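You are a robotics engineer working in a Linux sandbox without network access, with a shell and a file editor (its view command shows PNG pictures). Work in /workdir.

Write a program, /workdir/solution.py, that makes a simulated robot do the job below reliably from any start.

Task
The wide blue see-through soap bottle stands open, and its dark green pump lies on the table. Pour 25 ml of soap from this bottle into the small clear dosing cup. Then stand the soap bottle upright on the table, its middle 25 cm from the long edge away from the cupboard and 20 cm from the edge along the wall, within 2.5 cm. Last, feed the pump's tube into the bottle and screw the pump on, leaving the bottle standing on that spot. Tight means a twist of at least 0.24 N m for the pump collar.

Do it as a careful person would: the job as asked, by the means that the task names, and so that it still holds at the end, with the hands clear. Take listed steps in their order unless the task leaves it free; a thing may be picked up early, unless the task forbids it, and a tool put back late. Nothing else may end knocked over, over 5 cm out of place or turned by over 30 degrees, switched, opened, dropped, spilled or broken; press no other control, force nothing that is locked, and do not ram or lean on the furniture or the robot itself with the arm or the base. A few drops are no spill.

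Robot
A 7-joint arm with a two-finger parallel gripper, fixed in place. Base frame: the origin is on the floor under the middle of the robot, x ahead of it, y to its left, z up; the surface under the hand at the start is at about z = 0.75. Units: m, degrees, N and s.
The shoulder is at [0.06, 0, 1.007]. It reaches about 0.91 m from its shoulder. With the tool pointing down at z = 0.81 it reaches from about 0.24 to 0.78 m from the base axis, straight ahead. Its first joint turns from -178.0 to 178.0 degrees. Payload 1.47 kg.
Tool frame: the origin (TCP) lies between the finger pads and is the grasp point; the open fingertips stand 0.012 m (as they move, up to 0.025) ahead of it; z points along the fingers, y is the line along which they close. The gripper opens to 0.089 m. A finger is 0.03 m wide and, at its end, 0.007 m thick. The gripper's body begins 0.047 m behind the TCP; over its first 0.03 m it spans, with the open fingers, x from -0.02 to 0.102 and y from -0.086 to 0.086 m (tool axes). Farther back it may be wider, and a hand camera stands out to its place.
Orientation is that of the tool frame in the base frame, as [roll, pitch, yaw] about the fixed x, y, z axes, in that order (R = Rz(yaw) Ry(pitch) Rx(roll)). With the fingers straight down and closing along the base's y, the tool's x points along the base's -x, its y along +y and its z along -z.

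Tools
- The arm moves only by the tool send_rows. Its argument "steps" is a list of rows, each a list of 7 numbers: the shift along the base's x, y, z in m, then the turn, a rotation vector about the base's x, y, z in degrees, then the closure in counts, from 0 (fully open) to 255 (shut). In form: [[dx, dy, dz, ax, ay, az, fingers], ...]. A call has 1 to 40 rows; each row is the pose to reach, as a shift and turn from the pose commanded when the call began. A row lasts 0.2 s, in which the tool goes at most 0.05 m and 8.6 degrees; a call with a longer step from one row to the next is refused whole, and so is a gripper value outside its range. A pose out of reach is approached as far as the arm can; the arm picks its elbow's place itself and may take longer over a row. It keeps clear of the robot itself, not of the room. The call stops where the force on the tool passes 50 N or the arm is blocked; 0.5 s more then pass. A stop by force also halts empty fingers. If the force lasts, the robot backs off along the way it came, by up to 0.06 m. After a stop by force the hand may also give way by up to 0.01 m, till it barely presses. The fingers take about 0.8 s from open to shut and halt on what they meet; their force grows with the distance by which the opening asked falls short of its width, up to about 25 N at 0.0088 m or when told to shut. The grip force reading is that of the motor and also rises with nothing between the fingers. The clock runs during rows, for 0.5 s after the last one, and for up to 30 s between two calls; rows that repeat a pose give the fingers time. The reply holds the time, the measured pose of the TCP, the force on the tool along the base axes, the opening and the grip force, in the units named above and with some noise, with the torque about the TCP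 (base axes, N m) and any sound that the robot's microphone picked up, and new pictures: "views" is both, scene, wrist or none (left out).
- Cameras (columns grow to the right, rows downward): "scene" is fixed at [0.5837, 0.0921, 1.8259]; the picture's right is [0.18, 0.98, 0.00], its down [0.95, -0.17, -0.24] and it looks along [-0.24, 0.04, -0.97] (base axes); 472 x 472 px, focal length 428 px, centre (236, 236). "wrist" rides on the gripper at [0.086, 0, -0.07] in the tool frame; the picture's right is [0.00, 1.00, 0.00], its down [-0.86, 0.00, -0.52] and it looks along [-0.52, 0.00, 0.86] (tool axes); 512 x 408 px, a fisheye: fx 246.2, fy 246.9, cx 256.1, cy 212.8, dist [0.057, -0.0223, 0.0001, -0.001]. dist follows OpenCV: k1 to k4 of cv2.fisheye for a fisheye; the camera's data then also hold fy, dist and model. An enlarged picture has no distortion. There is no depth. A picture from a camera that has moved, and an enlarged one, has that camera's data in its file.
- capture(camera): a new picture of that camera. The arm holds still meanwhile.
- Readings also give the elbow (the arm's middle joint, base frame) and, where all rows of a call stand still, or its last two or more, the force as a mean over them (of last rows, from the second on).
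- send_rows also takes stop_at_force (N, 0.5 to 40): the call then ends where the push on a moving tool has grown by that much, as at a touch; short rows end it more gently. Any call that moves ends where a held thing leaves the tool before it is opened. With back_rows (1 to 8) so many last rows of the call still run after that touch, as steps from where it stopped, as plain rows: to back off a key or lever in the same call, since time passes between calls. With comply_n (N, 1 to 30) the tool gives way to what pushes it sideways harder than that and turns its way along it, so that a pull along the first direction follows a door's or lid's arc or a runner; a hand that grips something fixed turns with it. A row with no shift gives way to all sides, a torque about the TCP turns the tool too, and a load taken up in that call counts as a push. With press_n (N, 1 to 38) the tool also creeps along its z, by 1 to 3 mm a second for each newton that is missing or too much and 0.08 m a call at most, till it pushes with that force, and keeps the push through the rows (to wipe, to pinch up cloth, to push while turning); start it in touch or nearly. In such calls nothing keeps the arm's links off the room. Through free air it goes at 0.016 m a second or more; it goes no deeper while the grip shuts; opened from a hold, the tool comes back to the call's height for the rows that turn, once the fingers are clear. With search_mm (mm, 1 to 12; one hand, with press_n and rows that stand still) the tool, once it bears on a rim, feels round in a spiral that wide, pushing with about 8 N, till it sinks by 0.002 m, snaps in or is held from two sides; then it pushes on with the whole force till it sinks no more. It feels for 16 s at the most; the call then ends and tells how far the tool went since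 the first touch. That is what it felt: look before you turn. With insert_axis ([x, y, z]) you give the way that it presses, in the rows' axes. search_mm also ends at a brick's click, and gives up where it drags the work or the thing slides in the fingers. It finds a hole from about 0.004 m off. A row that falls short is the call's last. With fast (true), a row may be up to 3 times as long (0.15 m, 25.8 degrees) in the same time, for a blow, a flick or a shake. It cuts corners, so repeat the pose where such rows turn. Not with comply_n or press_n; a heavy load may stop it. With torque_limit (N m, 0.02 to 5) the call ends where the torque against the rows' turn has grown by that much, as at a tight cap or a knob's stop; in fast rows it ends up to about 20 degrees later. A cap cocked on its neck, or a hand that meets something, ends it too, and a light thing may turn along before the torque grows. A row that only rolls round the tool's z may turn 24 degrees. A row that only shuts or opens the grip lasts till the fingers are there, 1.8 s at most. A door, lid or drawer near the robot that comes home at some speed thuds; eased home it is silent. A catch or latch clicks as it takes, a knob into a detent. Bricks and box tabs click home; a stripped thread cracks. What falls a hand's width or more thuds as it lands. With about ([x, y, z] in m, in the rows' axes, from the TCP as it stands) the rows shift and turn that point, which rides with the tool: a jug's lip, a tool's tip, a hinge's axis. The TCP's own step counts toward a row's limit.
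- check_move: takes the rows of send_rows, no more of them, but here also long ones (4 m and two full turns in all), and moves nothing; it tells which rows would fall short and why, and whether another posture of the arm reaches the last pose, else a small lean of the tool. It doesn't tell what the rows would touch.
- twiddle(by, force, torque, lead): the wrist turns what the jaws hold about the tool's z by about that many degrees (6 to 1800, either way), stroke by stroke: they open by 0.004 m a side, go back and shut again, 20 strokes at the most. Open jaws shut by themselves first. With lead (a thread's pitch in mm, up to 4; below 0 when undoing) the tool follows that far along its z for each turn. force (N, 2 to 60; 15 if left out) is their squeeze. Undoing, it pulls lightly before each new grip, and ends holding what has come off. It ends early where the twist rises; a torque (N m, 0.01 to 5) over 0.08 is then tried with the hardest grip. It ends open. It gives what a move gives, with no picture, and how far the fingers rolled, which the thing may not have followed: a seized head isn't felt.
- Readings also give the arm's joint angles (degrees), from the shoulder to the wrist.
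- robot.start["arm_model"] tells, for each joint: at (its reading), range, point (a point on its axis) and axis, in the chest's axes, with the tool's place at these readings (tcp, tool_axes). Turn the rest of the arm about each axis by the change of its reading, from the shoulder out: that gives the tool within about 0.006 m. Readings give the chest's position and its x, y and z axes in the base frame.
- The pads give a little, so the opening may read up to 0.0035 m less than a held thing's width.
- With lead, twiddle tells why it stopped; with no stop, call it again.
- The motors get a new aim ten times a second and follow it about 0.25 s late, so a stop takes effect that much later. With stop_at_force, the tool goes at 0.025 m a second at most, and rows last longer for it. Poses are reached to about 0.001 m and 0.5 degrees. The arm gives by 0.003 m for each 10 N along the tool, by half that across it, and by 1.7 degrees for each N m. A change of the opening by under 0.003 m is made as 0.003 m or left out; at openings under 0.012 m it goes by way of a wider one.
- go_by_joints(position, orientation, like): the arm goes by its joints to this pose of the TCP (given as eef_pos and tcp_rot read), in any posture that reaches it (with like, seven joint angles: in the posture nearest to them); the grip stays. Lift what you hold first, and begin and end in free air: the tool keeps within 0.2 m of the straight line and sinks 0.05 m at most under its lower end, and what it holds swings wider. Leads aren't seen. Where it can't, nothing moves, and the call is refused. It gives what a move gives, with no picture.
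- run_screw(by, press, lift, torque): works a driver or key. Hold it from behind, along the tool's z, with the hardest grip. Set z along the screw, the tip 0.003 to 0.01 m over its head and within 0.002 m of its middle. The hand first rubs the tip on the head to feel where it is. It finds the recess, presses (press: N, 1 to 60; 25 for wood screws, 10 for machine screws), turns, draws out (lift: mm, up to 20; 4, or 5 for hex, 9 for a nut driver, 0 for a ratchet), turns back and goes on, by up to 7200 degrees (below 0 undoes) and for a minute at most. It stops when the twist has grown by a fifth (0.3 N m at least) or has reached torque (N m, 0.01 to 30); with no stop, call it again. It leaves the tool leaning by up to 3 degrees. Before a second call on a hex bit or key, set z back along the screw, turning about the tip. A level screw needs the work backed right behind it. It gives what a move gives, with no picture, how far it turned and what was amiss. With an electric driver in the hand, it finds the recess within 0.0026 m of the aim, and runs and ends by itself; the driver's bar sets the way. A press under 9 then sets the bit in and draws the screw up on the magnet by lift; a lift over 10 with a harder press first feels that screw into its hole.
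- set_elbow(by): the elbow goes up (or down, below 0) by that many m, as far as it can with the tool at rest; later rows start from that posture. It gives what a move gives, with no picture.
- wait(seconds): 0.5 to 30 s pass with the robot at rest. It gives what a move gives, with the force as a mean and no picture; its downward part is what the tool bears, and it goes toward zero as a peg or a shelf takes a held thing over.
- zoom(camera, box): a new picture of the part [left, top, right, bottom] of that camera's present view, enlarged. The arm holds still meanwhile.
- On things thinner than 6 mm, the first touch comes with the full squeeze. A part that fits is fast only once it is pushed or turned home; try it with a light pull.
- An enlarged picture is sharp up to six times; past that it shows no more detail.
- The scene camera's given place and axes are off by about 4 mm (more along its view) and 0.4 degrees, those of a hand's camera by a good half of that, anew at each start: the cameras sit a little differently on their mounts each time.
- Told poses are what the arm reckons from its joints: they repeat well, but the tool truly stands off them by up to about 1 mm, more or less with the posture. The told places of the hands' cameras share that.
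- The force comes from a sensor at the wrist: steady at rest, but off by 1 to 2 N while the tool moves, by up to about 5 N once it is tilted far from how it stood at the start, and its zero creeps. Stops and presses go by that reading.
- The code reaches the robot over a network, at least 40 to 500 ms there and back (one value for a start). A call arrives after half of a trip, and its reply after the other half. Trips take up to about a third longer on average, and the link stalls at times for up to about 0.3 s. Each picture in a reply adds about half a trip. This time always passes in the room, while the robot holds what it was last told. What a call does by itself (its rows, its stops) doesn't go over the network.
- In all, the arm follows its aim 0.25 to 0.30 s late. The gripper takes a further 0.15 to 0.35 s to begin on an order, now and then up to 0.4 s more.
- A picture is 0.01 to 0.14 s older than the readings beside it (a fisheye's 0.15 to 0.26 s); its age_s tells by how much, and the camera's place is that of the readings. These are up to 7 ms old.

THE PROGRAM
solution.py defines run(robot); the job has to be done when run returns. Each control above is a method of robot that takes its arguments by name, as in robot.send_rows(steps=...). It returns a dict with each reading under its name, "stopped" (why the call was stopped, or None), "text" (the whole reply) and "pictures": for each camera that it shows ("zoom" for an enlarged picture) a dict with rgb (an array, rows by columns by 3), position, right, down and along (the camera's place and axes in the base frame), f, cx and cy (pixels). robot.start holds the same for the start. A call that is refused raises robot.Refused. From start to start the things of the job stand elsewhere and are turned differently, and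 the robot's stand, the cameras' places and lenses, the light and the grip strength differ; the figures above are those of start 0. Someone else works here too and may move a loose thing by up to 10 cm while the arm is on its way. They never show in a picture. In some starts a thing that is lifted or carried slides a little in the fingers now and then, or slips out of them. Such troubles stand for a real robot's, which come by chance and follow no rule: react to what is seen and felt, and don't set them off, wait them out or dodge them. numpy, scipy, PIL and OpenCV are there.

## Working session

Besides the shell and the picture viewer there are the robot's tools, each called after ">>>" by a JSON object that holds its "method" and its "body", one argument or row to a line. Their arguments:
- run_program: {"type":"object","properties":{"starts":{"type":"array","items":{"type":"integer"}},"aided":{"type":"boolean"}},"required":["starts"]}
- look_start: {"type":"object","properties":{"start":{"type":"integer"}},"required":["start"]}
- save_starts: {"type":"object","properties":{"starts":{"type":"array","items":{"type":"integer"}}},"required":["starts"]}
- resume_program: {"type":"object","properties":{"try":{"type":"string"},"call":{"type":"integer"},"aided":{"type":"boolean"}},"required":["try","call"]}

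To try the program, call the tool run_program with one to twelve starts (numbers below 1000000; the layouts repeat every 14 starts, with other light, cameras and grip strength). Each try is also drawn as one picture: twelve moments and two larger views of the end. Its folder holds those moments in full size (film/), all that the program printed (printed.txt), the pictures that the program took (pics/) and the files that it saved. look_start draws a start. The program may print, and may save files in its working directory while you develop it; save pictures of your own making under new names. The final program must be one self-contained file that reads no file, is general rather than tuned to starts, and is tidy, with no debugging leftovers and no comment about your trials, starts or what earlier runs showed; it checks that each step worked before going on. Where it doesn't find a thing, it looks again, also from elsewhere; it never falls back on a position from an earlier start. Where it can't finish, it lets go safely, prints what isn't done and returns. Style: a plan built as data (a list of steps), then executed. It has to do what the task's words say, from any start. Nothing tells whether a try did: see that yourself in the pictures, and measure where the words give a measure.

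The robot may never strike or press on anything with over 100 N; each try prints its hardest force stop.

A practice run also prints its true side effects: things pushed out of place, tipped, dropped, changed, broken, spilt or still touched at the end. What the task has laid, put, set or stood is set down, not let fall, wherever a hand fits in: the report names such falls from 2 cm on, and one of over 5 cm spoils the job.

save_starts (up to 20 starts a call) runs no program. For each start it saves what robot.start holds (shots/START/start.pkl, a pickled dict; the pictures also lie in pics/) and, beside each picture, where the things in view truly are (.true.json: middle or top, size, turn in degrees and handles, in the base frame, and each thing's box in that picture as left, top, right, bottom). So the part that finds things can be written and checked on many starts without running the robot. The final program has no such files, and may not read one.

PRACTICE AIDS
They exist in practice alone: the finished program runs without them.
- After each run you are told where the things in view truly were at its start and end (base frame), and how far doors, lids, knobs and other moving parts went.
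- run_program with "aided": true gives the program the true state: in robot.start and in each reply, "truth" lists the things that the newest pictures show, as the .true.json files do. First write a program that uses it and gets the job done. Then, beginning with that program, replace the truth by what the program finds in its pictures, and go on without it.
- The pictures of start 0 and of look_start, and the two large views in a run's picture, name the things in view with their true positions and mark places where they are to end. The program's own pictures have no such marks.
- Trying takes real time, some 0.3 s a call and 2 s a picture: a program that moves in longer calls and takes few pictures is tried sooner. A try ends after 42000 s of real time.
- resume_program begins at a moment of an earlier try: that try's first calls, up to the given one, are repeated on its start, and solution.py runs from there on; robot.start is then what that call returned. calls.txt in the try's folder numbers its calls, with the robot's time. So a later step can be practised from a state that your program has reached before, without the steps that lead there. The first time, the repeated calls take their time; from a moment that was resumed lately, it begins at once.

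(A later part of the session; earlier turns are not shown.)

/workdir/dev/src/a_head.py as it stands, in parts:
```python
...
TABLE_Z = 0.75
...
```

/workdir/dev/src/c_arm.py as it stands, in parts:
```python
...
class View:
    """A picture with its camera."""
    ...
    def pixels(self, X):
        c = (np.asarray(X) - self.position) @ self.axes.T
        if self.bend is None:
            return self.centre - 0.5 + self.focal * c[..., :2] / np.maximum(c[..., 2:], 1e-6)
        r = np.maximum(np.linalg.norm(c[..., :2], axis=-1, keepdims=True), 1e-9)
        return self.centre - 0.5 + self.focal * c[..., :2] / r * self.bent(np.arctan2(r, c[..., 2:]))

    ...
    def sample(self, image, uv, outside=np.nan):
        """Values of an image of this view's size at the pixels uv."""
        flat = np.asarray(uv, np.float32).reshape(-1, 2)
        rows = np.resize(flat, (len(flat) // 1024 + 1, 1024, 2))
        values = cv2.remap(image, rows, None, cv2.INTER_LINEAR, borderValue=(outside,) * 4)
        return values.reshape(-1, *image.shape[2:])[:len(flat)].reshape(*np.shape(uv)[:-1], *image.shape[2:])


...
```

```bash
cd /workdir; cat dev/src/b_plan.py dev/src/c_arm.py
```

```text
# ---------------------------------------------------------------- postures and clearance

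# Balls (x, y, z, radius) in the tool's frame that cover the hand and its camera.
HAND_BALLS = np.array([
    [0, 0, -0.125, 0.048], [0, 0.028, -0.078, 0.038], [0, -0.028, -0.078, 0.038],
    [0, 0.062, -0.050, 0.028], [0, -0.062, -0.050, 0.028],
    [0.086, 0, -0.072, 0.026], [0.06, 0, -0.115, 0.022]])
FINGER_BALLS = np.array([[0, 0.05, -0.002, 0.018], [0, -0.05, -0.002, 0.018]])
NO_BALLS = np.zeros((0, 4))
MAST = np.array([-0.11, 0.168])      # the post on the robot's stand
MAST_RADIUS = 0.03


class Linkage:
    """Forward and inverse kinematics of the arm, for many postures at once."""

    def __init__(self, start):
        model, chest = start["arm_model"], np.array(start["chest position"])
        self.zero, self.limits = np.array(model["at"]), np.array(model["range"])
        self.points, self.axes = np.array(model["point"]) + chest, unit(model["axis"])
        self.tool = Pose(np.array(model["tcp"]) + chest,
                         Rotation.from_matrix(np.array(model["tool_axes"]).T).as_matrix())
        self.shoulder = self.points[1]

    def forward(self, q):
        """Tool places, tool axes, joint places and joint axes of the postures q."""
        q = np.atleast_2d(q)
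        R, shift = np.tile(np.eye(3), (len(q), 1, 1)), np.zeros((len(q), 3))
        points, axes = np.empty((len(q), 7, 3)), np.empty((len(q), 7, 3))
        for i in range(7):
            points[:, i], axes[:, i] = R @ self.points[i] + shift, R @ self.axes[i]
            a = np.radians(q[:, i] - self.zero[i])[:, None, None]
            k = np.cross(np.eye(3), self.axes[i])
            R = R @ (np.eye(3) + np.sin(a) * k + (1 - np.cos(a)) * (k @ k))
            shift = points[:, i] - R @ self.points[i]
        return R @ self.tool.p + shift, R @ self.tool.R, points, axes

    def pose(self, q):
        p, R = self.forward(q)[:2]
        return Pose(p[0], R[0])

    def solve(self, p, R, q, rounds):
        """Postures near q that reach the poses (p, R), and which of them do."""
        for _ in range(rounds):
            here, axes_here, points, axes = self.forward(q)
            spin = Rotation.from_matrix(R @ axes_here.transpose(0, 2, 1)).as_rotvec()
            miss = np.hstack([p - here, 0.3 * spin])
            size = np.linalg.norm(miss, axis=1)
            J = np.concatenate([np.cross(axes, here[:, None] - points), 0.3 * axes], axis=2)
            wish = miss * np.minimum(1, 0.1 / (size + 1e-9))[:, None]
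            step = J @ np.linalg.solve(J.transpose(0, 2, 1) @ J + 3e-4 * np.eye(6), wish[..., None])
            q = np.clip(q + np.degrees(step[..., 0]), *self.limits.T)
        return q, size < 0.001

    def slack(self, q):
        return np.minimum(q - self.limits[:, 0], self.limits[:, 1] - q).min(axis=-1)

    def balls(self, q, tool_balls):
        """Middles and radii of balls that cover the arm (first eight) and the hand."""
        p, R, points, _ = self.forward(q)
        shoulder, upper, elbow, wrist, flange = (points[:, i] for i in (1, 2, 3, 5, 6))
        motor = flange - 0.09 * R[:, :, 2]
        arm = [(shoulder + upper) / 2, elbow, 0.7 * elbow + 0.3 * wrist, 0.45 * elbow + 0.55 * wrist,
               0.2 * elbow + 0.8 * wrist, wrist, motor, flange - 0.03 * R[:, :, 2]]
        hand = p[:, None] + tool_balls[:, :3] @ R.transpose(0, 2, 1)
        radii = np.r_[0.075, 0.09, 0.085, 0.08, 0.065, 0.07, 0.06, 0.048, tool_balls[:, 3]]
        return np.concatenate([np.stack(arm, axis=1), hand], axis=1), radii


class Room:
    """What the arm has to keep clear of: table, wall, mast, clutter and the things of the job."""

    CELL = 0.01
    LOW, HIGH = np.array([0.1, -0.7, TABLE_Z]), np.array([1.1, 0.8, TABLE_Z + 0.4])

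    def __init__(self):
        self.wall = (np.array([0.0, 1.0]), 0.52)        # outward normal and offset; cautious till seen
        self.unseen_top = TABLE_Z + 0.17                # how high things may stand till they are seen
        self.clutter = None
        self.things = {}                                # name: upright cylinders (x, y, radius, height)

    def set_clutter(self, heights):
        levels = (np.arange(round((self.HIGH[2] - self.LOW[2]) / self.CELL) + 1) - 0.5) * self.CELL
        solid = (levels <= heights[..., None]) & (heights[..., None] > 0)
        solid[0, 0, 0] = True
        self.clutter = ndimage.distance_transform_edt(~solid) * self.CELL - self.CELL / 2
        self.unseen_top = TABLE_Z

    def distance(self, X, ignore=()):
        """Distance of the points X from the nearest obstacle."""
        d = np.minimum(X[..., 2] - self.unseen_top, self.wall[1] - X[..., :2] @ self.wall[0])
        d = np.minimum(d, np.linalg.norm(X[..., :2] - MAST, axis=-1) - MAST_RADIUS)
        if self.clutter is not None:
            cells = np.moveaxis((X - self.LOW) / self.CELL, -1, 0)
            d = np.minimum(d, ndimage.map_coordinates(self.clutter, cells, order=1, cval=1.0))
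        for name, cylinders in self.things.items():
            for x, y, radius, height in cylinders if name not in ignore else ():
                side = np.hypot(X[..., 0] - x, X[..., 1] - y) - radius
                over = X[..., 2] - TABLE_Z - height
                d = np.minimum(d, np.hypot(np.maximum(side, 0), np.maximum(over, 0)) + np.minimum(np.maximum(side, over), 0))
        return d


Choice = namedtuple("Choice", "cost key q")


class Planner:
    """Picks postures for straight moves, and routes through free air between postures."""

    def __init__(self, linkage, room):
        self.linkage, self.room = linkage, room
        self.random = np.random.default_rng(1)

    def clearance(self, q, tool_balls, ignore=()):
        X, radii = self.linkage.balls(q, tool_balls)
        free = (self.room.distance(X, ignore) - radii).min(axis=1)
        shoulder = self.linkage.shoulder
        far, far_radii = X[:, 5:], radii[5:]
        column = np.hypot(np.linalg.norm(far[..., :2] - shoulder[:2], axis=-1), np.maximum(far[..., 2] - shoulder[2], 0))
        upper_arm = np.linalg.norm(far - X[:, :1], axis=-1)
        return np.minimum(free, (np.minimum(column - 0.06, upper_arm - 0.05) - far_radii).min(axis=1))

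    def choices(self, paths, q_now, tool_balls, ignore=(), fits=None, seeds=24):
        """Ranks the paths ({key: poses}, all equally long) with a posture to begin each in."""
        keys = [key for key in paths for _ in range(seeds)]
        p = np.array([[pose.p for pose in paths[key]] for key in keys])
        R = np.array([[pose.R for pose in paths[key]] for key in keys])
        q = self.random.uniform(-1, 1, (len(keys), 7)) * [25, 25, 15, 35, 130, 80, 170] + [0, 20, 0, 105, 0, 30, 0]
        q[:, 0] += np.degrees(np.arctan2(p[:, 0, 1], p[:, 0, 0] - self.linkage.shoulder[0]))
        q[::seeds] = q_now
        first, good = self.linkage.solve(p[:, 0], R[:, 0], q, 40)
        q, free, slack, effort = first, np.inf, np.inf, 0.0
        for i in range(p.shape[1]):
            before = q
            q, reached = self.linkage.solve(p[:, i], R[:, i], q, 8)
            good &= reached & (np.abs(q - before).max(axis=1) < 45)
            effort = effort + np.abs(q - before).max(axis=1)
            free = np.minimum(free, self.clearance(q, tool_balls, ignore))
            slack = np.minimum(slack, self.linkage.slack(q))
        good &= (free > 0.002) & (slack > 4)
        if fits is not None:
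            good &= fits(first)
        cost = (np.maximum(0, 0.04 - free) * 100 + np.maximum(0, 25 - slack) / 8 + np.abs(first[:, 2]) / 50
                + effort / 150 + np.abs(first - q_now) @ [1, 1, 1, 1, 1, 1, 0.4] / 200)
        return [Choice(cost[i], keys[i], first[i]) for i in np.argsort(cost) if good[i]]

    def route(self, q_from, q_to, tool_balls, upright=None):
        """Postures to pass on the way, or None. `upright` is (direction in the tool, greatest tilt)."""
        ends = self.clearance(np.array([q_from, q_to]), tool_balls)
        shares = np.linspace(0, 1, 14)[:, None]
        needed = np.minimum(0.015, ends.min() - 0.004)

        def judge(vias):
            nodes = np.concatenate([np.tile(q_from, (len(vias), 1, 1)), vias, np.tile(q_to, (len(vias), 1, 1))], axis=1)
            legs = np.diff(nodes, axis=1)
            q = (nodes[:, :-1, None] + shares * legs[:, :, None]).reshape(-1, 7)
            free = self.clearance(q, tool_balls).reshape(len(vias), -1)
            fault = np.maximum(0, needed - free).max(axis=1) * 100
            if upright is not None:
                tilt = np.degrees(np.arccos(np.clip(self.linkage.forward(q)[1][:, 2] @ upright[0], -1, 1)))
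                fault += np.maximum(0, tilt.reshape(len(vias), -1) - upright[1]).max(axis=1) / 10
            length = np.linalg.norm(legs * [2, 2, 1, 1.5, 1, 1, 0.5], axis=2).sum(axis=1)
            return 20 * fault + 60 * np.maximum(0, 0.04 - free).mean(axis=1) + length / 200, fault, free.min(axis=1)

        best = q_from + np.array([[1 / 3], [2 / 3]]) * (q_to - q_from)
        cost, fault, free = (value[0] for value in judge(best[None]))
        if fault == 0 and free >= min(0.03, ends.min() - 0.002):
            return [q_to]
        for spread in (30, 30, 20, 20, 12, 12, 8, 8, 4, 4):
            vias = best + self.random.normal(0, 1, (120, 2, 7)) * self.random.uniform(0.2, 1, (120, 1, 1)) * spread
            vias = np.clip(vias, self.linkage.limits[:, 0] + 6, self.linkage.limits[:, 1] - 6)
            costs, faults, _ = judge(vias)
            if costs.min() < cost:
                best, cost, fault = vias[costs.argmin()], costs.min(), faults[costs.argmin()]
        return [*best, q_to] if fault == 0 else None


# ---------------------------------------------------------------- the robot

WIDEST = 0.0888


class View:
    """A picture with its camera."""

    def __init__(self, picture):
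        self.rgb = np.asarray(picture["rgb"], np.float32)
        self.position = np.array(picture["position"], float)
        self.axes = unit([picture["right"], picture["down"], picture["along"]])
        self.focal = np.array([picture["f"], picture.get("fy", picture["f"])])
        self.centre = np.array([picture["cx"], picture["cy"]])
        self.bend = picture["dist"] if picture.get("model") == "fisheye" else None
        self.size = np.array(self.rgb.shape[1::-1])

    def pixels(self, X):
        c = (np.asarray(X) - self.position) @ self.axes.T
        if self.bend is None:
            return self.centre - 0.5 + self.focal * c[..., :2] / np.maximum(c[..., 2:], 1e-6)
        r = np.maximum(np.linalg.norm(c[..., :2], axis=-1, keepdims=True), 1e-9)
        return self.centre - 0.5 + self.focal * c[..., :2] / r * self.bent(np.arctan2(r, c[..., 2:]))

    def bent(self, a):
        return a * np.polyval([*self.bend[::-1], 1], np.minimum(a, 1.4) ** 2)

    def rays(self, uv):
        xy = (np.asarray(uv) + 0.5 - self.centre) / self.focal
        if self.bend is None:
            return unit(np.concatenate([xy, np.ones_like(xy[..., :1])], axis=-1)) @ self.axes
        r = np.maximum(np.linalg.norm(xy, axis=-1, keepdims=True), 1e-9)
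        angles = np.linspace(0, 1.5, 300)
        a = np.interp(r, self.bent(angles), angles)
        return np.concatenate([xy / r * np.sin(a), np.cos(a)], axis=-1) @ self.axes

    def at_height(self, uv, z):
        rays = self.rays(uv)
        return self.position + rays * (z - self.position[2]) / np.minimum(rays[..., 2:], -1e-3)

    def sample(self, image, uv, outside=np.nan):
        """Values of an image of this view's size at the pixels uv."""
        flat = np.asarray(uv, np.float32).reshape(-1, 2)
        rows = np.resize(flat, (len(flat) // 1024 + 1, 1024, 2))
        values = cv2.remap(image, rows, None, cv2.INTER_LINEAR, borderValue=(outside,) * 4)
        return values.reshape(-1, *image.shape[2:])[:len(flat)].reshape(*np.shape(uv)[:-1], *image.shape[2:])


class Arm:
    """The robot's controls in terms of poses and postures."""

    def __init__(self, robot, room):
        self.robot = robot
        self.linkage = Linkage(robot.start)
        self.planner = Planner(self.linkage, room)
        self.closure = 0
        self.reply = robot.start
        self.wrist_view = View(robot.start["pictures"]["wrist"])
        self.mount = Pose(self.pose.R.T @ (self.wrist_view.position - self.pose.p), self.wrist_view.axes @ self.pose.R)

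    @property
    def pose(self):
        return Pose(np.array(self.reply["eef_pos"]), Rotation.from_euler("xyz", self.reply["tcp_rot"], degrees=True).as_matrix())

    @property
    def q(self):
        return np.array(self.reply["joint angles"])

    @property
    def opening(self):
        return self.reply["grip_width"]

    def call(self, control, **arguments):
        reply = getattr(self.robot, control)(**arguments)
        if "eef_pos" in reply:
            self.reply = reply
        return reply

    def follow(self, poses, **options):
        """Goes through the poses, a row each; returns why it stopped early, or None."""
        for i in range(0, len(poses), 40):
            here = self.pose
            rows = [[*(pose.p - here.p).tolist(), *Rotation.from_matrix(pose.R @ here.R.T).as_rotvec(degrees=True).tolist(),
                     self.closure] for pose in poses[i:i + 40]]
            stopped = self.call("send_rows", steps=rows, **options)["stopped"]
            if stopped:
                return stopped
        return None

    def line(self, goal, stride=0.03, **options):
        """Goes straight to a pose, easing in and out."""
        here = self.pose
        spin = math.degrees(Rotation.from_matrix(goal.R @ here.R.T).magnitude())
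        count = math.ceil(1.5 * max(np.linalg.norm(goal.p - here.p) / stride, spin / 6, 0.1))
        s = np.arange(1, count + 1) / count
        return self.follow(between(here, goal, s * s * (3 - 2 * s)), **options)

    def move(self, goal, stride=0.03):
        """A straight move that nothing may stop."""
        stopped = self.line(goal, stride)
        if stopped or np.linalg.norm(self.pose.p - goal.p) > 0.006:
            raise Trouble(f"a move did not arrive: {stopped}")

    def travel(self, q_goal, tool_balls, upright=None):
        """Goes through free air to a posture; returns whether it got there."""
        route = self.planner.route(self.q, q_goal, tool_balls, upright)
        if route is None:
            return False
        for q_from, q_to in zip([self.q, *route], route):
            hops = math.ceil(max(np.abs((q_to - q_from) / [50, 40, 50, 50, 50, 50, 120]).max(), 0.01))
            for i in range(1, hops + 1):
                if not self.hop(q_from + (q_to - q_from) * i / hops):
                    return False
        return True

    def hop(self, q):
        pose = self.linkage.pose(q)
        try:
            reply = self.call("go_by_joints", position=pose.p.tolist(), like=q.tolist(),
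                              orientation=Rotation.from_matrix(pose.R).as_euler("xyz", degrees=True).tolist())
        except self.robot.Refused:
            return False
        if reply["stopped"]:
            raise Trouble(f"a move did not arrive: {reply['stopped']}")
        return True

    def open_to(self, width):
        self.closure = int(round(255 * (1 - min(width, WIDEST) / WIDEST)))
        self.call("send_rows", steps=[[0, 0, 0, 0, 0, 0, self.closure]])

    def shut(self):
        self.open_to(0.0)

    def rest(self, seconds):
        """Waits, and returns the mean force meanwhile."""
        return np.array(self.call("wait", seconds=seconds)["mean force"])

    def picture(self, camera="wrist"):
        return View(self.call("capture", camera=camera)["pictures"][camera])

    def close_up(self, middle, radius):
        """An enlarged picture from the hand's camera of a ball of that radius."""
        pose, lens = self.pose, self.wrist_view
        lens.position, lens.axes = pose.p + pose.R @ self.mount.p, self.mount.R @ pose.R.T
        half = np.clip(1.1 * lens.focal[0] * math.atan(radius / np.linalg.norm(middle - lens.position)), 42, 190)
        u, v = np.clip(lens.pixels(middle), half, lens.size - half)
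        box = [int(u - half), int(v - half), int(u + half), int(v + half)]
        return View(self.call("zoom", camera="wrist", box=box)["pictures"]["zoom"])
```

```bash
cd /workdir; cat dev/xcommon.py dev/e8.py dev/mk.sh dev/mont.py; ls runs; ls runs/014_start1 runs/014_start1/pics
```

```text
import pickle
np.set_printoptions(precision=4, suppress=True, linewidth=170)
KNOWN = {'stopped','text','t','eef_pos','tcp_rot','force','ft_torque','grip_width','finger_force','joint angles','elbow','chest position','chest axes','truth','pictures','arm_model','mean force',"joints allow a turn about the tool's z of"}
def say(A, tag):
    r = A.reply
    print(tag, 't', r['t'], r['eef_pos'], r['tcp_rot'], 'q', r['joint angles'], 'F', r.get('mean force', r['force']), 'T', r['ft_torque'], 'w', r['grip_width'], r['finger_force'], r['stopped'], {k:v for k,v in r.items() if k not in KNOWN})
def truth(r, name):
    for t in r.get('truth', []):
        if t['name'] == name: return t
def pumpinfo(r):
    o=[]
    for n in ('pump collar','pump swivel','soap pump','soap pump bottle'):
        t = truth(r,n)
        if t: o.append(n.split()[-1]+' '+' '.join(f"{k}={t[k]}" for k in (('centre','tilt','yaw') if 'tilt' in t else ('pivot','axis','now') if 'pivot' in t else ('now',))))
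    print('     ',' | '.join(o))
def resumed_arm(robot, room, n):
    s = pickle.load(open(f'/workdir/shots/{n}/start.pkl','rb'))
    now = robot.start; robot.start = s
    A = Arm(robot, room); robot.start = now
    A.reply = now if 'eef_pos' in now else robot.wait(seconds=0.5)
    A.closure = 255 if A.reply['finger_force'] > 10 else int(round(255*(1-A.opening/WIDEST)))
    return A
def run(robot):
    T={t['name']:t for t in robot.start['truth']}
    room=Room(); room.wall=(np.array([0,1.]),T['table top']['top'][1]+0.625)
    A=Arm(robot,room); log=[]
    BALLS=np.vstack([HAND_BALLS,FINGER_BALLS])
    def keep(tag,r,cam):
        log.append(dict(tag=tag,pic=r['pictures'][cam],truth=r['truth'],pose=tuple(A.pose),opening=A.opening))
        for t in r['truth']: T[t['name']]=t
    orig=A.call
    tag=['']
    def call(c,**k):
        r=orig(c,**k)
        for cam in r.get('pictures',{}): keep(tag[0]+':'+cam,r,cam)
        return r
    A.call=call
    keep('start:scene',robot.start,'scene'); keep('start:wrist',robot.start,'wrist')
    def reach(paths,ignore=()):
        for c in A.planner.choices(paths,A.q,BALLS,ignore)[:6]:
            if A.travel(c.q,BALLS): return c.key
            print('no way',c.key,c.q.round())
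        print('UNREACHED')
    for i,(x,y) in enumerate([(0.36,0.30),(0.60,0.30),(0.60,-0.10),(0.36,-0.10)]):
        tag[0]=f'survey{i}'
        reach({0:[Pose(np.array([x,y,1.10]),hand_axes(180,90))]}) ; A.picture()
        if i in (0,3): A.picture('scene')
    b=np.array(T['soap pump bottle']['centre']); c=np.array(T['dosing cup']['centre'])
    tag[0]='farcup'; A.close_up(c,0.05); tag[0]='farbottle'; A.close_up(b,0.08)
    tt=T['table top']['top']; off=np.array([tt[0]-0.75,tt[1]-0.025,0])
    room.unseen_top=TABLE_Z
    room.things={'s':[(0.623+off[0],0.496+off[1],0.02,0.12),(0.685+off[0],0.486+off[1],0.02,0.135),(0.7+off[0],-0.35+off[1],0.1,0.1),(0.64+off[0],-0.15+off[1],0.025,0.035),(0.77+off[0],-0.15+off[1],0.055,0.035)],'cup':[(*c[:2],0.025,0.05)],'bottle':[(*b[:2],0.033,0.11),(*b[:2],0.013,0.134)]}
    col=np.array([0.7034,0.237,0.765])+off
    R=hand_axes(90,55); tag[0]='pump'
    reach({0:[Pose(col-0.14*R[:,2]+[0.01,0.0,0.02],R)]}); A.picture(); A.close_up(col+[0,0.035,0],0.09)
    tag[0]='cup'; c=np.array(T['dosing cup']['centre'])
    k=reach({az:[Pose(on_table(c,0.17)-0.06*heading(az),hand_axes(az,80))] for az in range(-180,180,30)}); A.picture(); A.close_up(c,0.05)
    def gp(b,az):
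        R=hand_axes(az,35); g=on_table(b,0.078)-0.004*R[:,2]; h=heading(az)
        return [Pose(g-0.08*h+0.09*UP,R),Pose(g-0.08*h+0.02*UP,R),Pose(g-0.04*h,R),Pose(g,R),Pose(g+0.07*UP,R)]
    for k in range(3):
        b=np.array(T['soap pump bottle']['centre']); room.things['bottle']=[(*b[:2],0.033,0.11),(*b[:2],0.013,0.134)]
        tag[0]='hover'
        az=reach({az:gp(b,az) for az in range(-180,180,15)},['bottle']); say(A,f'hover {az}'); A.picture()
        b2=np.array(T['soap pump bottle']['centre']); A.close_up(b2,0.08)
        if np.linalg.norm(b2-b)<0.005: break
        print('MOVED',b,b2)
    P=gp(b2,az); tag[0]='pre'; A.move(P[1]); A.picture(); f0=A.rest(1.5); b3=np.array(T['soap pump bottle']['centre'])
    if np.linalg.norm(b3-b2)>0.005: print('MOVED LATE',b2,b3)
    else:
        A.follow(between(P[1],P[2],[.3,.7,1])+between(P[2],P[3],[.3,.6,.85,1])); tag[0]='at'; A.close_up(on_table(b,0.134),0.028)
        A.shut(); A.move(P[4]); f1=A.rest(1.5); say(A,'held'); print('weight',(f0-f1)[2]); tag[0]='held'; A.close_up(on_table(b,0.204),0.028); print(T['soap pump bottle'])
        A.move(shifted(P[3],0.008*UP)); A.line(shifted(P[3],-0.01*UP),stop_at_force=3); A.open_to(0.09); A.move(P[1])
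    pickle.dump(log,open('log.pkl','wb'))
#!/bin/bash
cd /workdir; cat dev/src/[a-c]_*.py dev/xcommon.py "$@" > solution.py
import sys,glob,cv2,numpy as np,os
# mont.py cols height files...
cols=int(sys.argv[1]); h=int(sys.argv[2]); L=[]
for f in sys.argv[3:]:
    im=cv2.imread(f); im=cv2.resize(im,(int(im.shape[1]*h/im.shape[0]),h),interpolation=cv2.INTER_AREA)
    cv2.putText(im,os.path.basename(f)[:-4],(3,14),0,0.45,(0,255,255),1); L.append(im)
rows=[np.hstack(L[i:i+cols]) for i in range(0,len(L),cols)]
W=max(r.shape[1] for r in rows)
cv2.imwrite('/workdir/dev/t.png',np.vstack([cv2.copyMakeBorder(r,0,0,0,W-r.shape[1],0) for r in rows]))
002_start1
003_start2
004_start2
005_start2
006_start2
007_start2
008_start2
009_start2
010_start2
011_start2
012_start2
013_start0
013_start13
014_start1
014_start10
014_start11
014_start12
014_start2
014_start3
014_start4
014_start5
014_start6
014_start7
014_start8
014_start9
runs/014_start1:
calls.txt
film
film.png
log.pkl
pics
printed.txt
solution.py

runs/014_start1/pics:
000_scene.json
000_scene.png
000_wrist.json
000_wrist.png
005_wrist.json
005_wrist.png
006_scene.json
006_scene.png
009_wrist.json
009_wrist.png
015_wrist.json
015_wrist.png
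018_wrist.json
018_wrist.png
019_scene.json
019_scene.png
020_zoom.json
020_zoom.png
021_zoom.json
021_zoom.png
026_wrist.json
026_wrist.png
027_zoom.json
027_zoom.png
032_wrist.json
032_wrist.png
033_zoom.json
033_zoom.png
036_wrist.json
036_wrist.png
037_zoom.json
037_zoom.png
040_wrist.json
040_wrist.png
043_zoom.json
043_zoom.png
048_zoom.json
048_zoom.png
```

```bash
cd /workdir; P=runs/014_start1/pics; python3 dev/mont.py 4 400 $P/000_scene.png $P/006_scene.png $P/019_scene.png $P/000_wrist.png $P/005_wrist.png $P/009_wrist.png $P/015_wrist.png $P/018_wrist.png $P/020_zoom.png $P/021_zoom.png $P/026_wrist.png $P/027_zoom.png $P/032_wrist.png $P/033_zoom.png $P/036_wrist.png $P/037_zoom.png $P/040_wrist.png $P/043_zoom.png $P/048_zoom.png
```

```text
(no output)
```

View /workdir/dev/t.png

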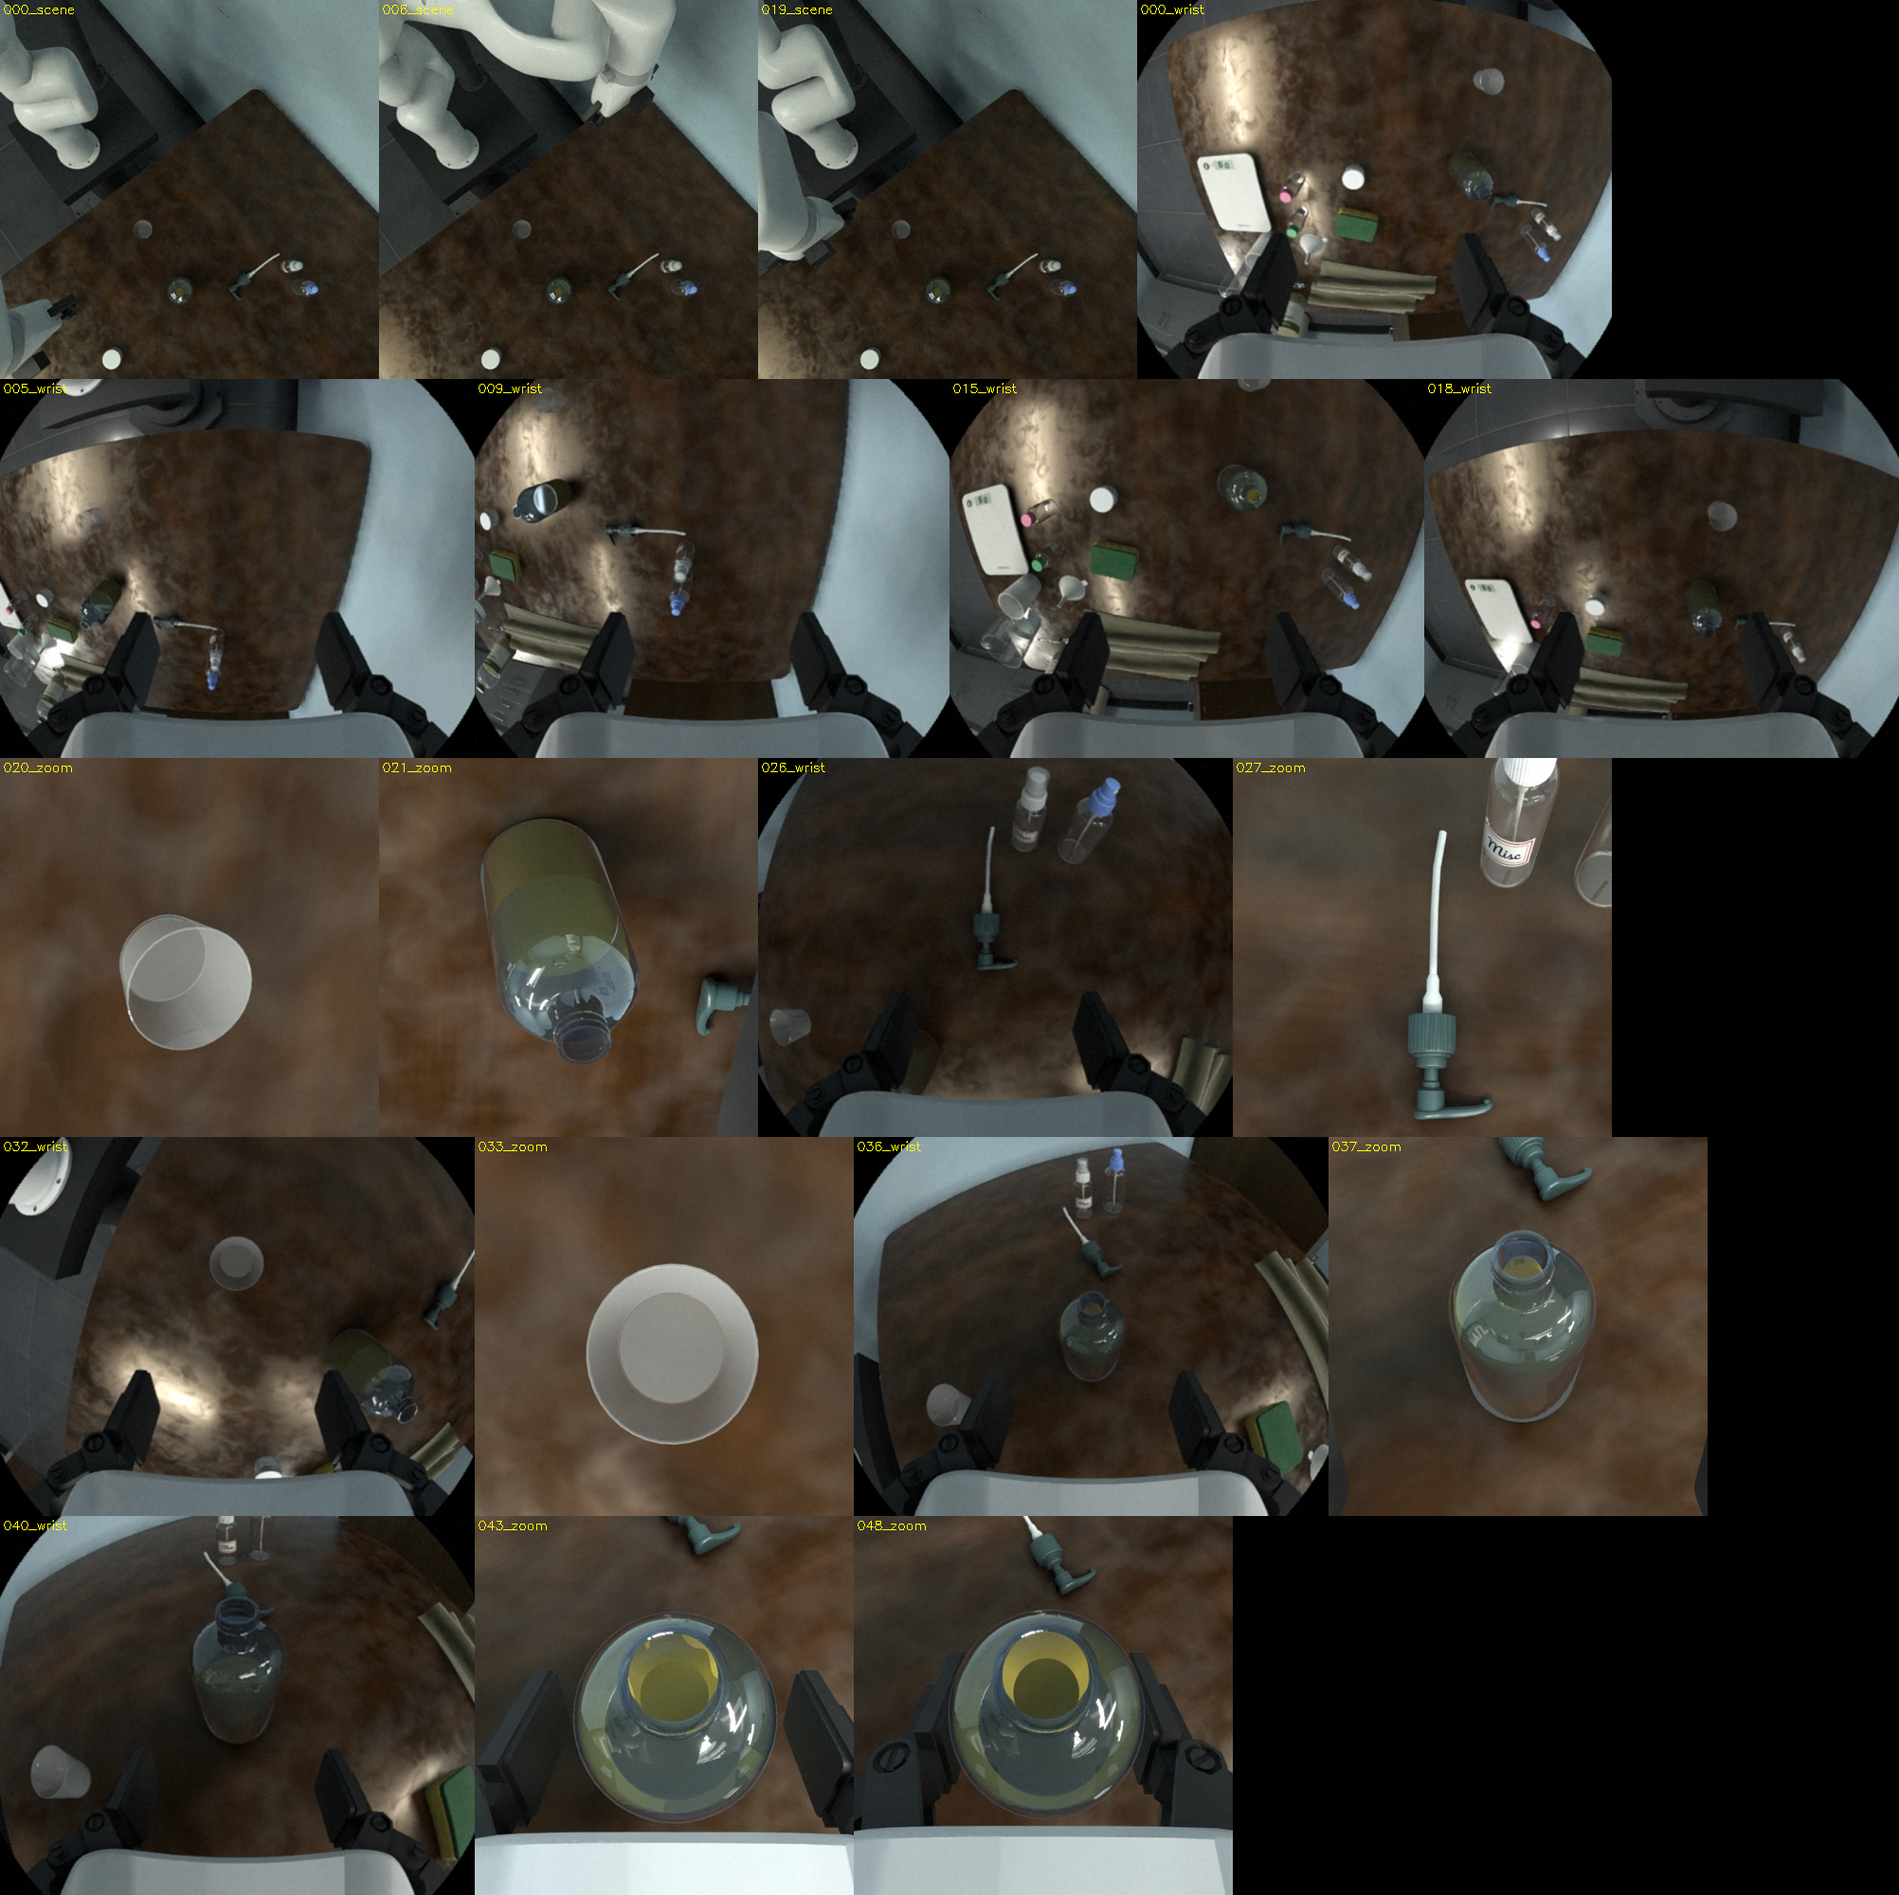

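```bash
cd /workdir; cat > dev/lib.py <<'EOF'
import sys,glob,pickle,os,time
src=''.join(open(f).read() for f in sorted(glob.glob('/workdir/dev/src/[a-d]*_*.py')))
exec(compile(src,'SRC','exec'))
np.set_printoptions(precision=4, suppress=True, linewidth=170)
def logs():
    out={}
    for f in glob.glob('/workdir/runs/01[34]_start*/log.pkl'):
        out[int(f.split('start')[1].split('/')[0])]=f
    return dict(sorted(out.items()))
def load(n): return pickle.load(open(logs()[n],'rb'))
def tr(e,name):
    for t in e['truth']:
        if t['name']==name: return t
def anytr(L,name):
    for e in L:
        t=tr(e,name)
        if t: return t
def tag(L,t): return [e for e in L if e['tag']==t]
def sheet(ims,cols,h=None,name='/workdir/dev/t.png'):
    L=[]
    for im in ims:
        im=np.clip(np.nan_to_num(im),0,255).astype(np.uint8)
        if im.ndim==2: im=np.dstack([im]*3)
        if h: im=cv2.resize(im,(int(im.shape[1]*h/im.shape[0]),h),interpolation=cv2.INTER_AREA)
        L.append(im)
    rows=[]
    for i in range(0,len(L),cols):
        H=max(x.shape[0] for x in L[i:i+cols])
        rows.append(np.hstack([cv2.copyMakeBorder(x,0,H-x.shape[0],0,2,0) for x in L[i:i+cols]]))
    W=max(r.shape[1] for r in rows)
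    cv2.imwrite(name,np.vstack([cv2.copyMakeBorder(r,0,2,0,W-r.shape[1],0) for r in rows])[...,::-1])
def label(im,s):
    im=np.ascontiguousarray(np.clip(np.nan_to_num(im),0,255).astype(np.uint8))
    if im.ndim==2: im=np.dstack([im]*3)
    cv2.putText(im,str(s),(3,16),0,0.55,(255,255,0),1); return im
def pic(path):
    import json
    d=json.load(open(path[:-4]+'.json')); d['rgb']=cv2.imread(path)[...,::-1].copy(); return d
EOF
cat > dev/v1.py <<'EOF'
exec(open('/workdir/dev/lib.py').read())
ims=[]
for n in logs():
    L=load(n)
    for t in ('survey0:wrist','survey2:wrist'):
        ims.append(label(tag(L,t)[0]['pic']['rgb'],n))
sheet(ims,6,260)
EOF
python3 dev/v1.py
```

```text
(no output)
```

View /workdir/dev/t.png

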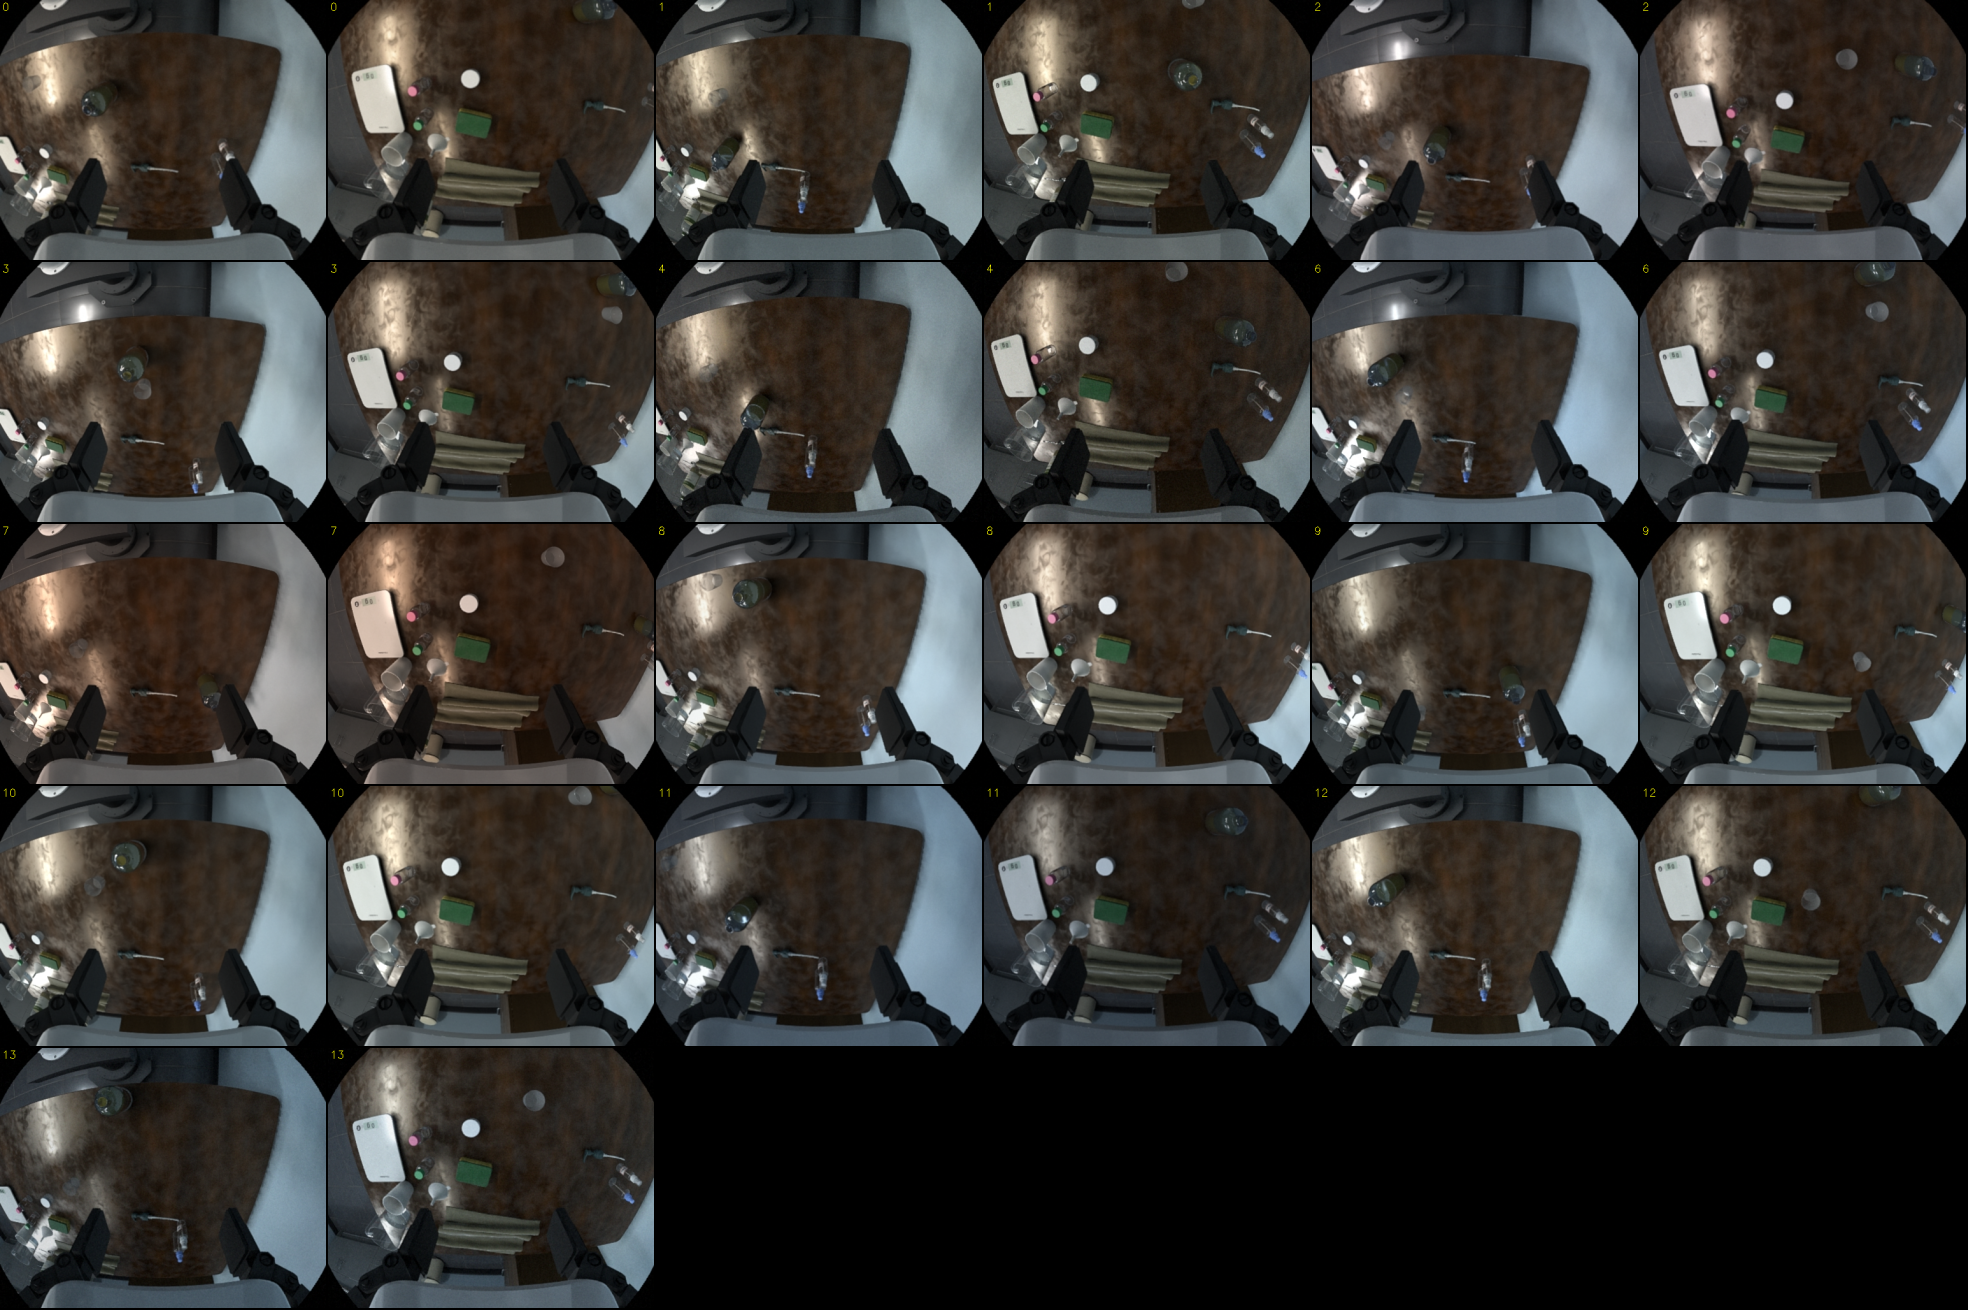

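```bash
cd /workdir; cat > dev/v2.py <<'EOF'
exec(open('/workdir/dev/lib.py').read())
ims=[]
xs=np.arange(0.15,1.0,0.002); ys=np.arange(-0.55,0.72,0.002)
G=np.stack([*np.meshgrid(xs,ys,indexing='ij'),np.full((len(xs),len(ys)),TABLE_Z)],-1)
for n in (7,11):
    L=load(n)
    for t in ('survey0:wrist','survey2:wrist','survey3:scene'):
        v=View(tag(L,t)[0]['pic'])
        s=cv2.GaussianBlur(v.rgb,(0,0),1.0)+4
        red=np.log(s[...,0]/s[...,2]); grn=np.log(s[...,0]/s[...,1])
        uv=v.pixels(G)
        R=v.sample(red,uv); Gn=v.sample(grn,uv)
        m=np.nanmedian(R[60:300,250:550]); g=np.nanmedian(Gn[60:300,250:550]); print(n,t,m,g)
        ims+= [v.sample(v.rgb,uv)*1.8, 200+(R-m)*300, 200+(Gn-g)*450]
sheet(ims,3,330)
EOF
python3 dev/v2.py
```

```text
7 survey0:wrist 0.6158924 0.33061278
7 survey2:wrist 0.5914457 0.31815562
7 survey3:scene 0.49164867 0.23417607
11 survey0:wrist 0.2698726 0.1314351
11 survey2:wrist 0.21503186 0.1064095
11 survey3:scene 0.28802365 0.14468545
```

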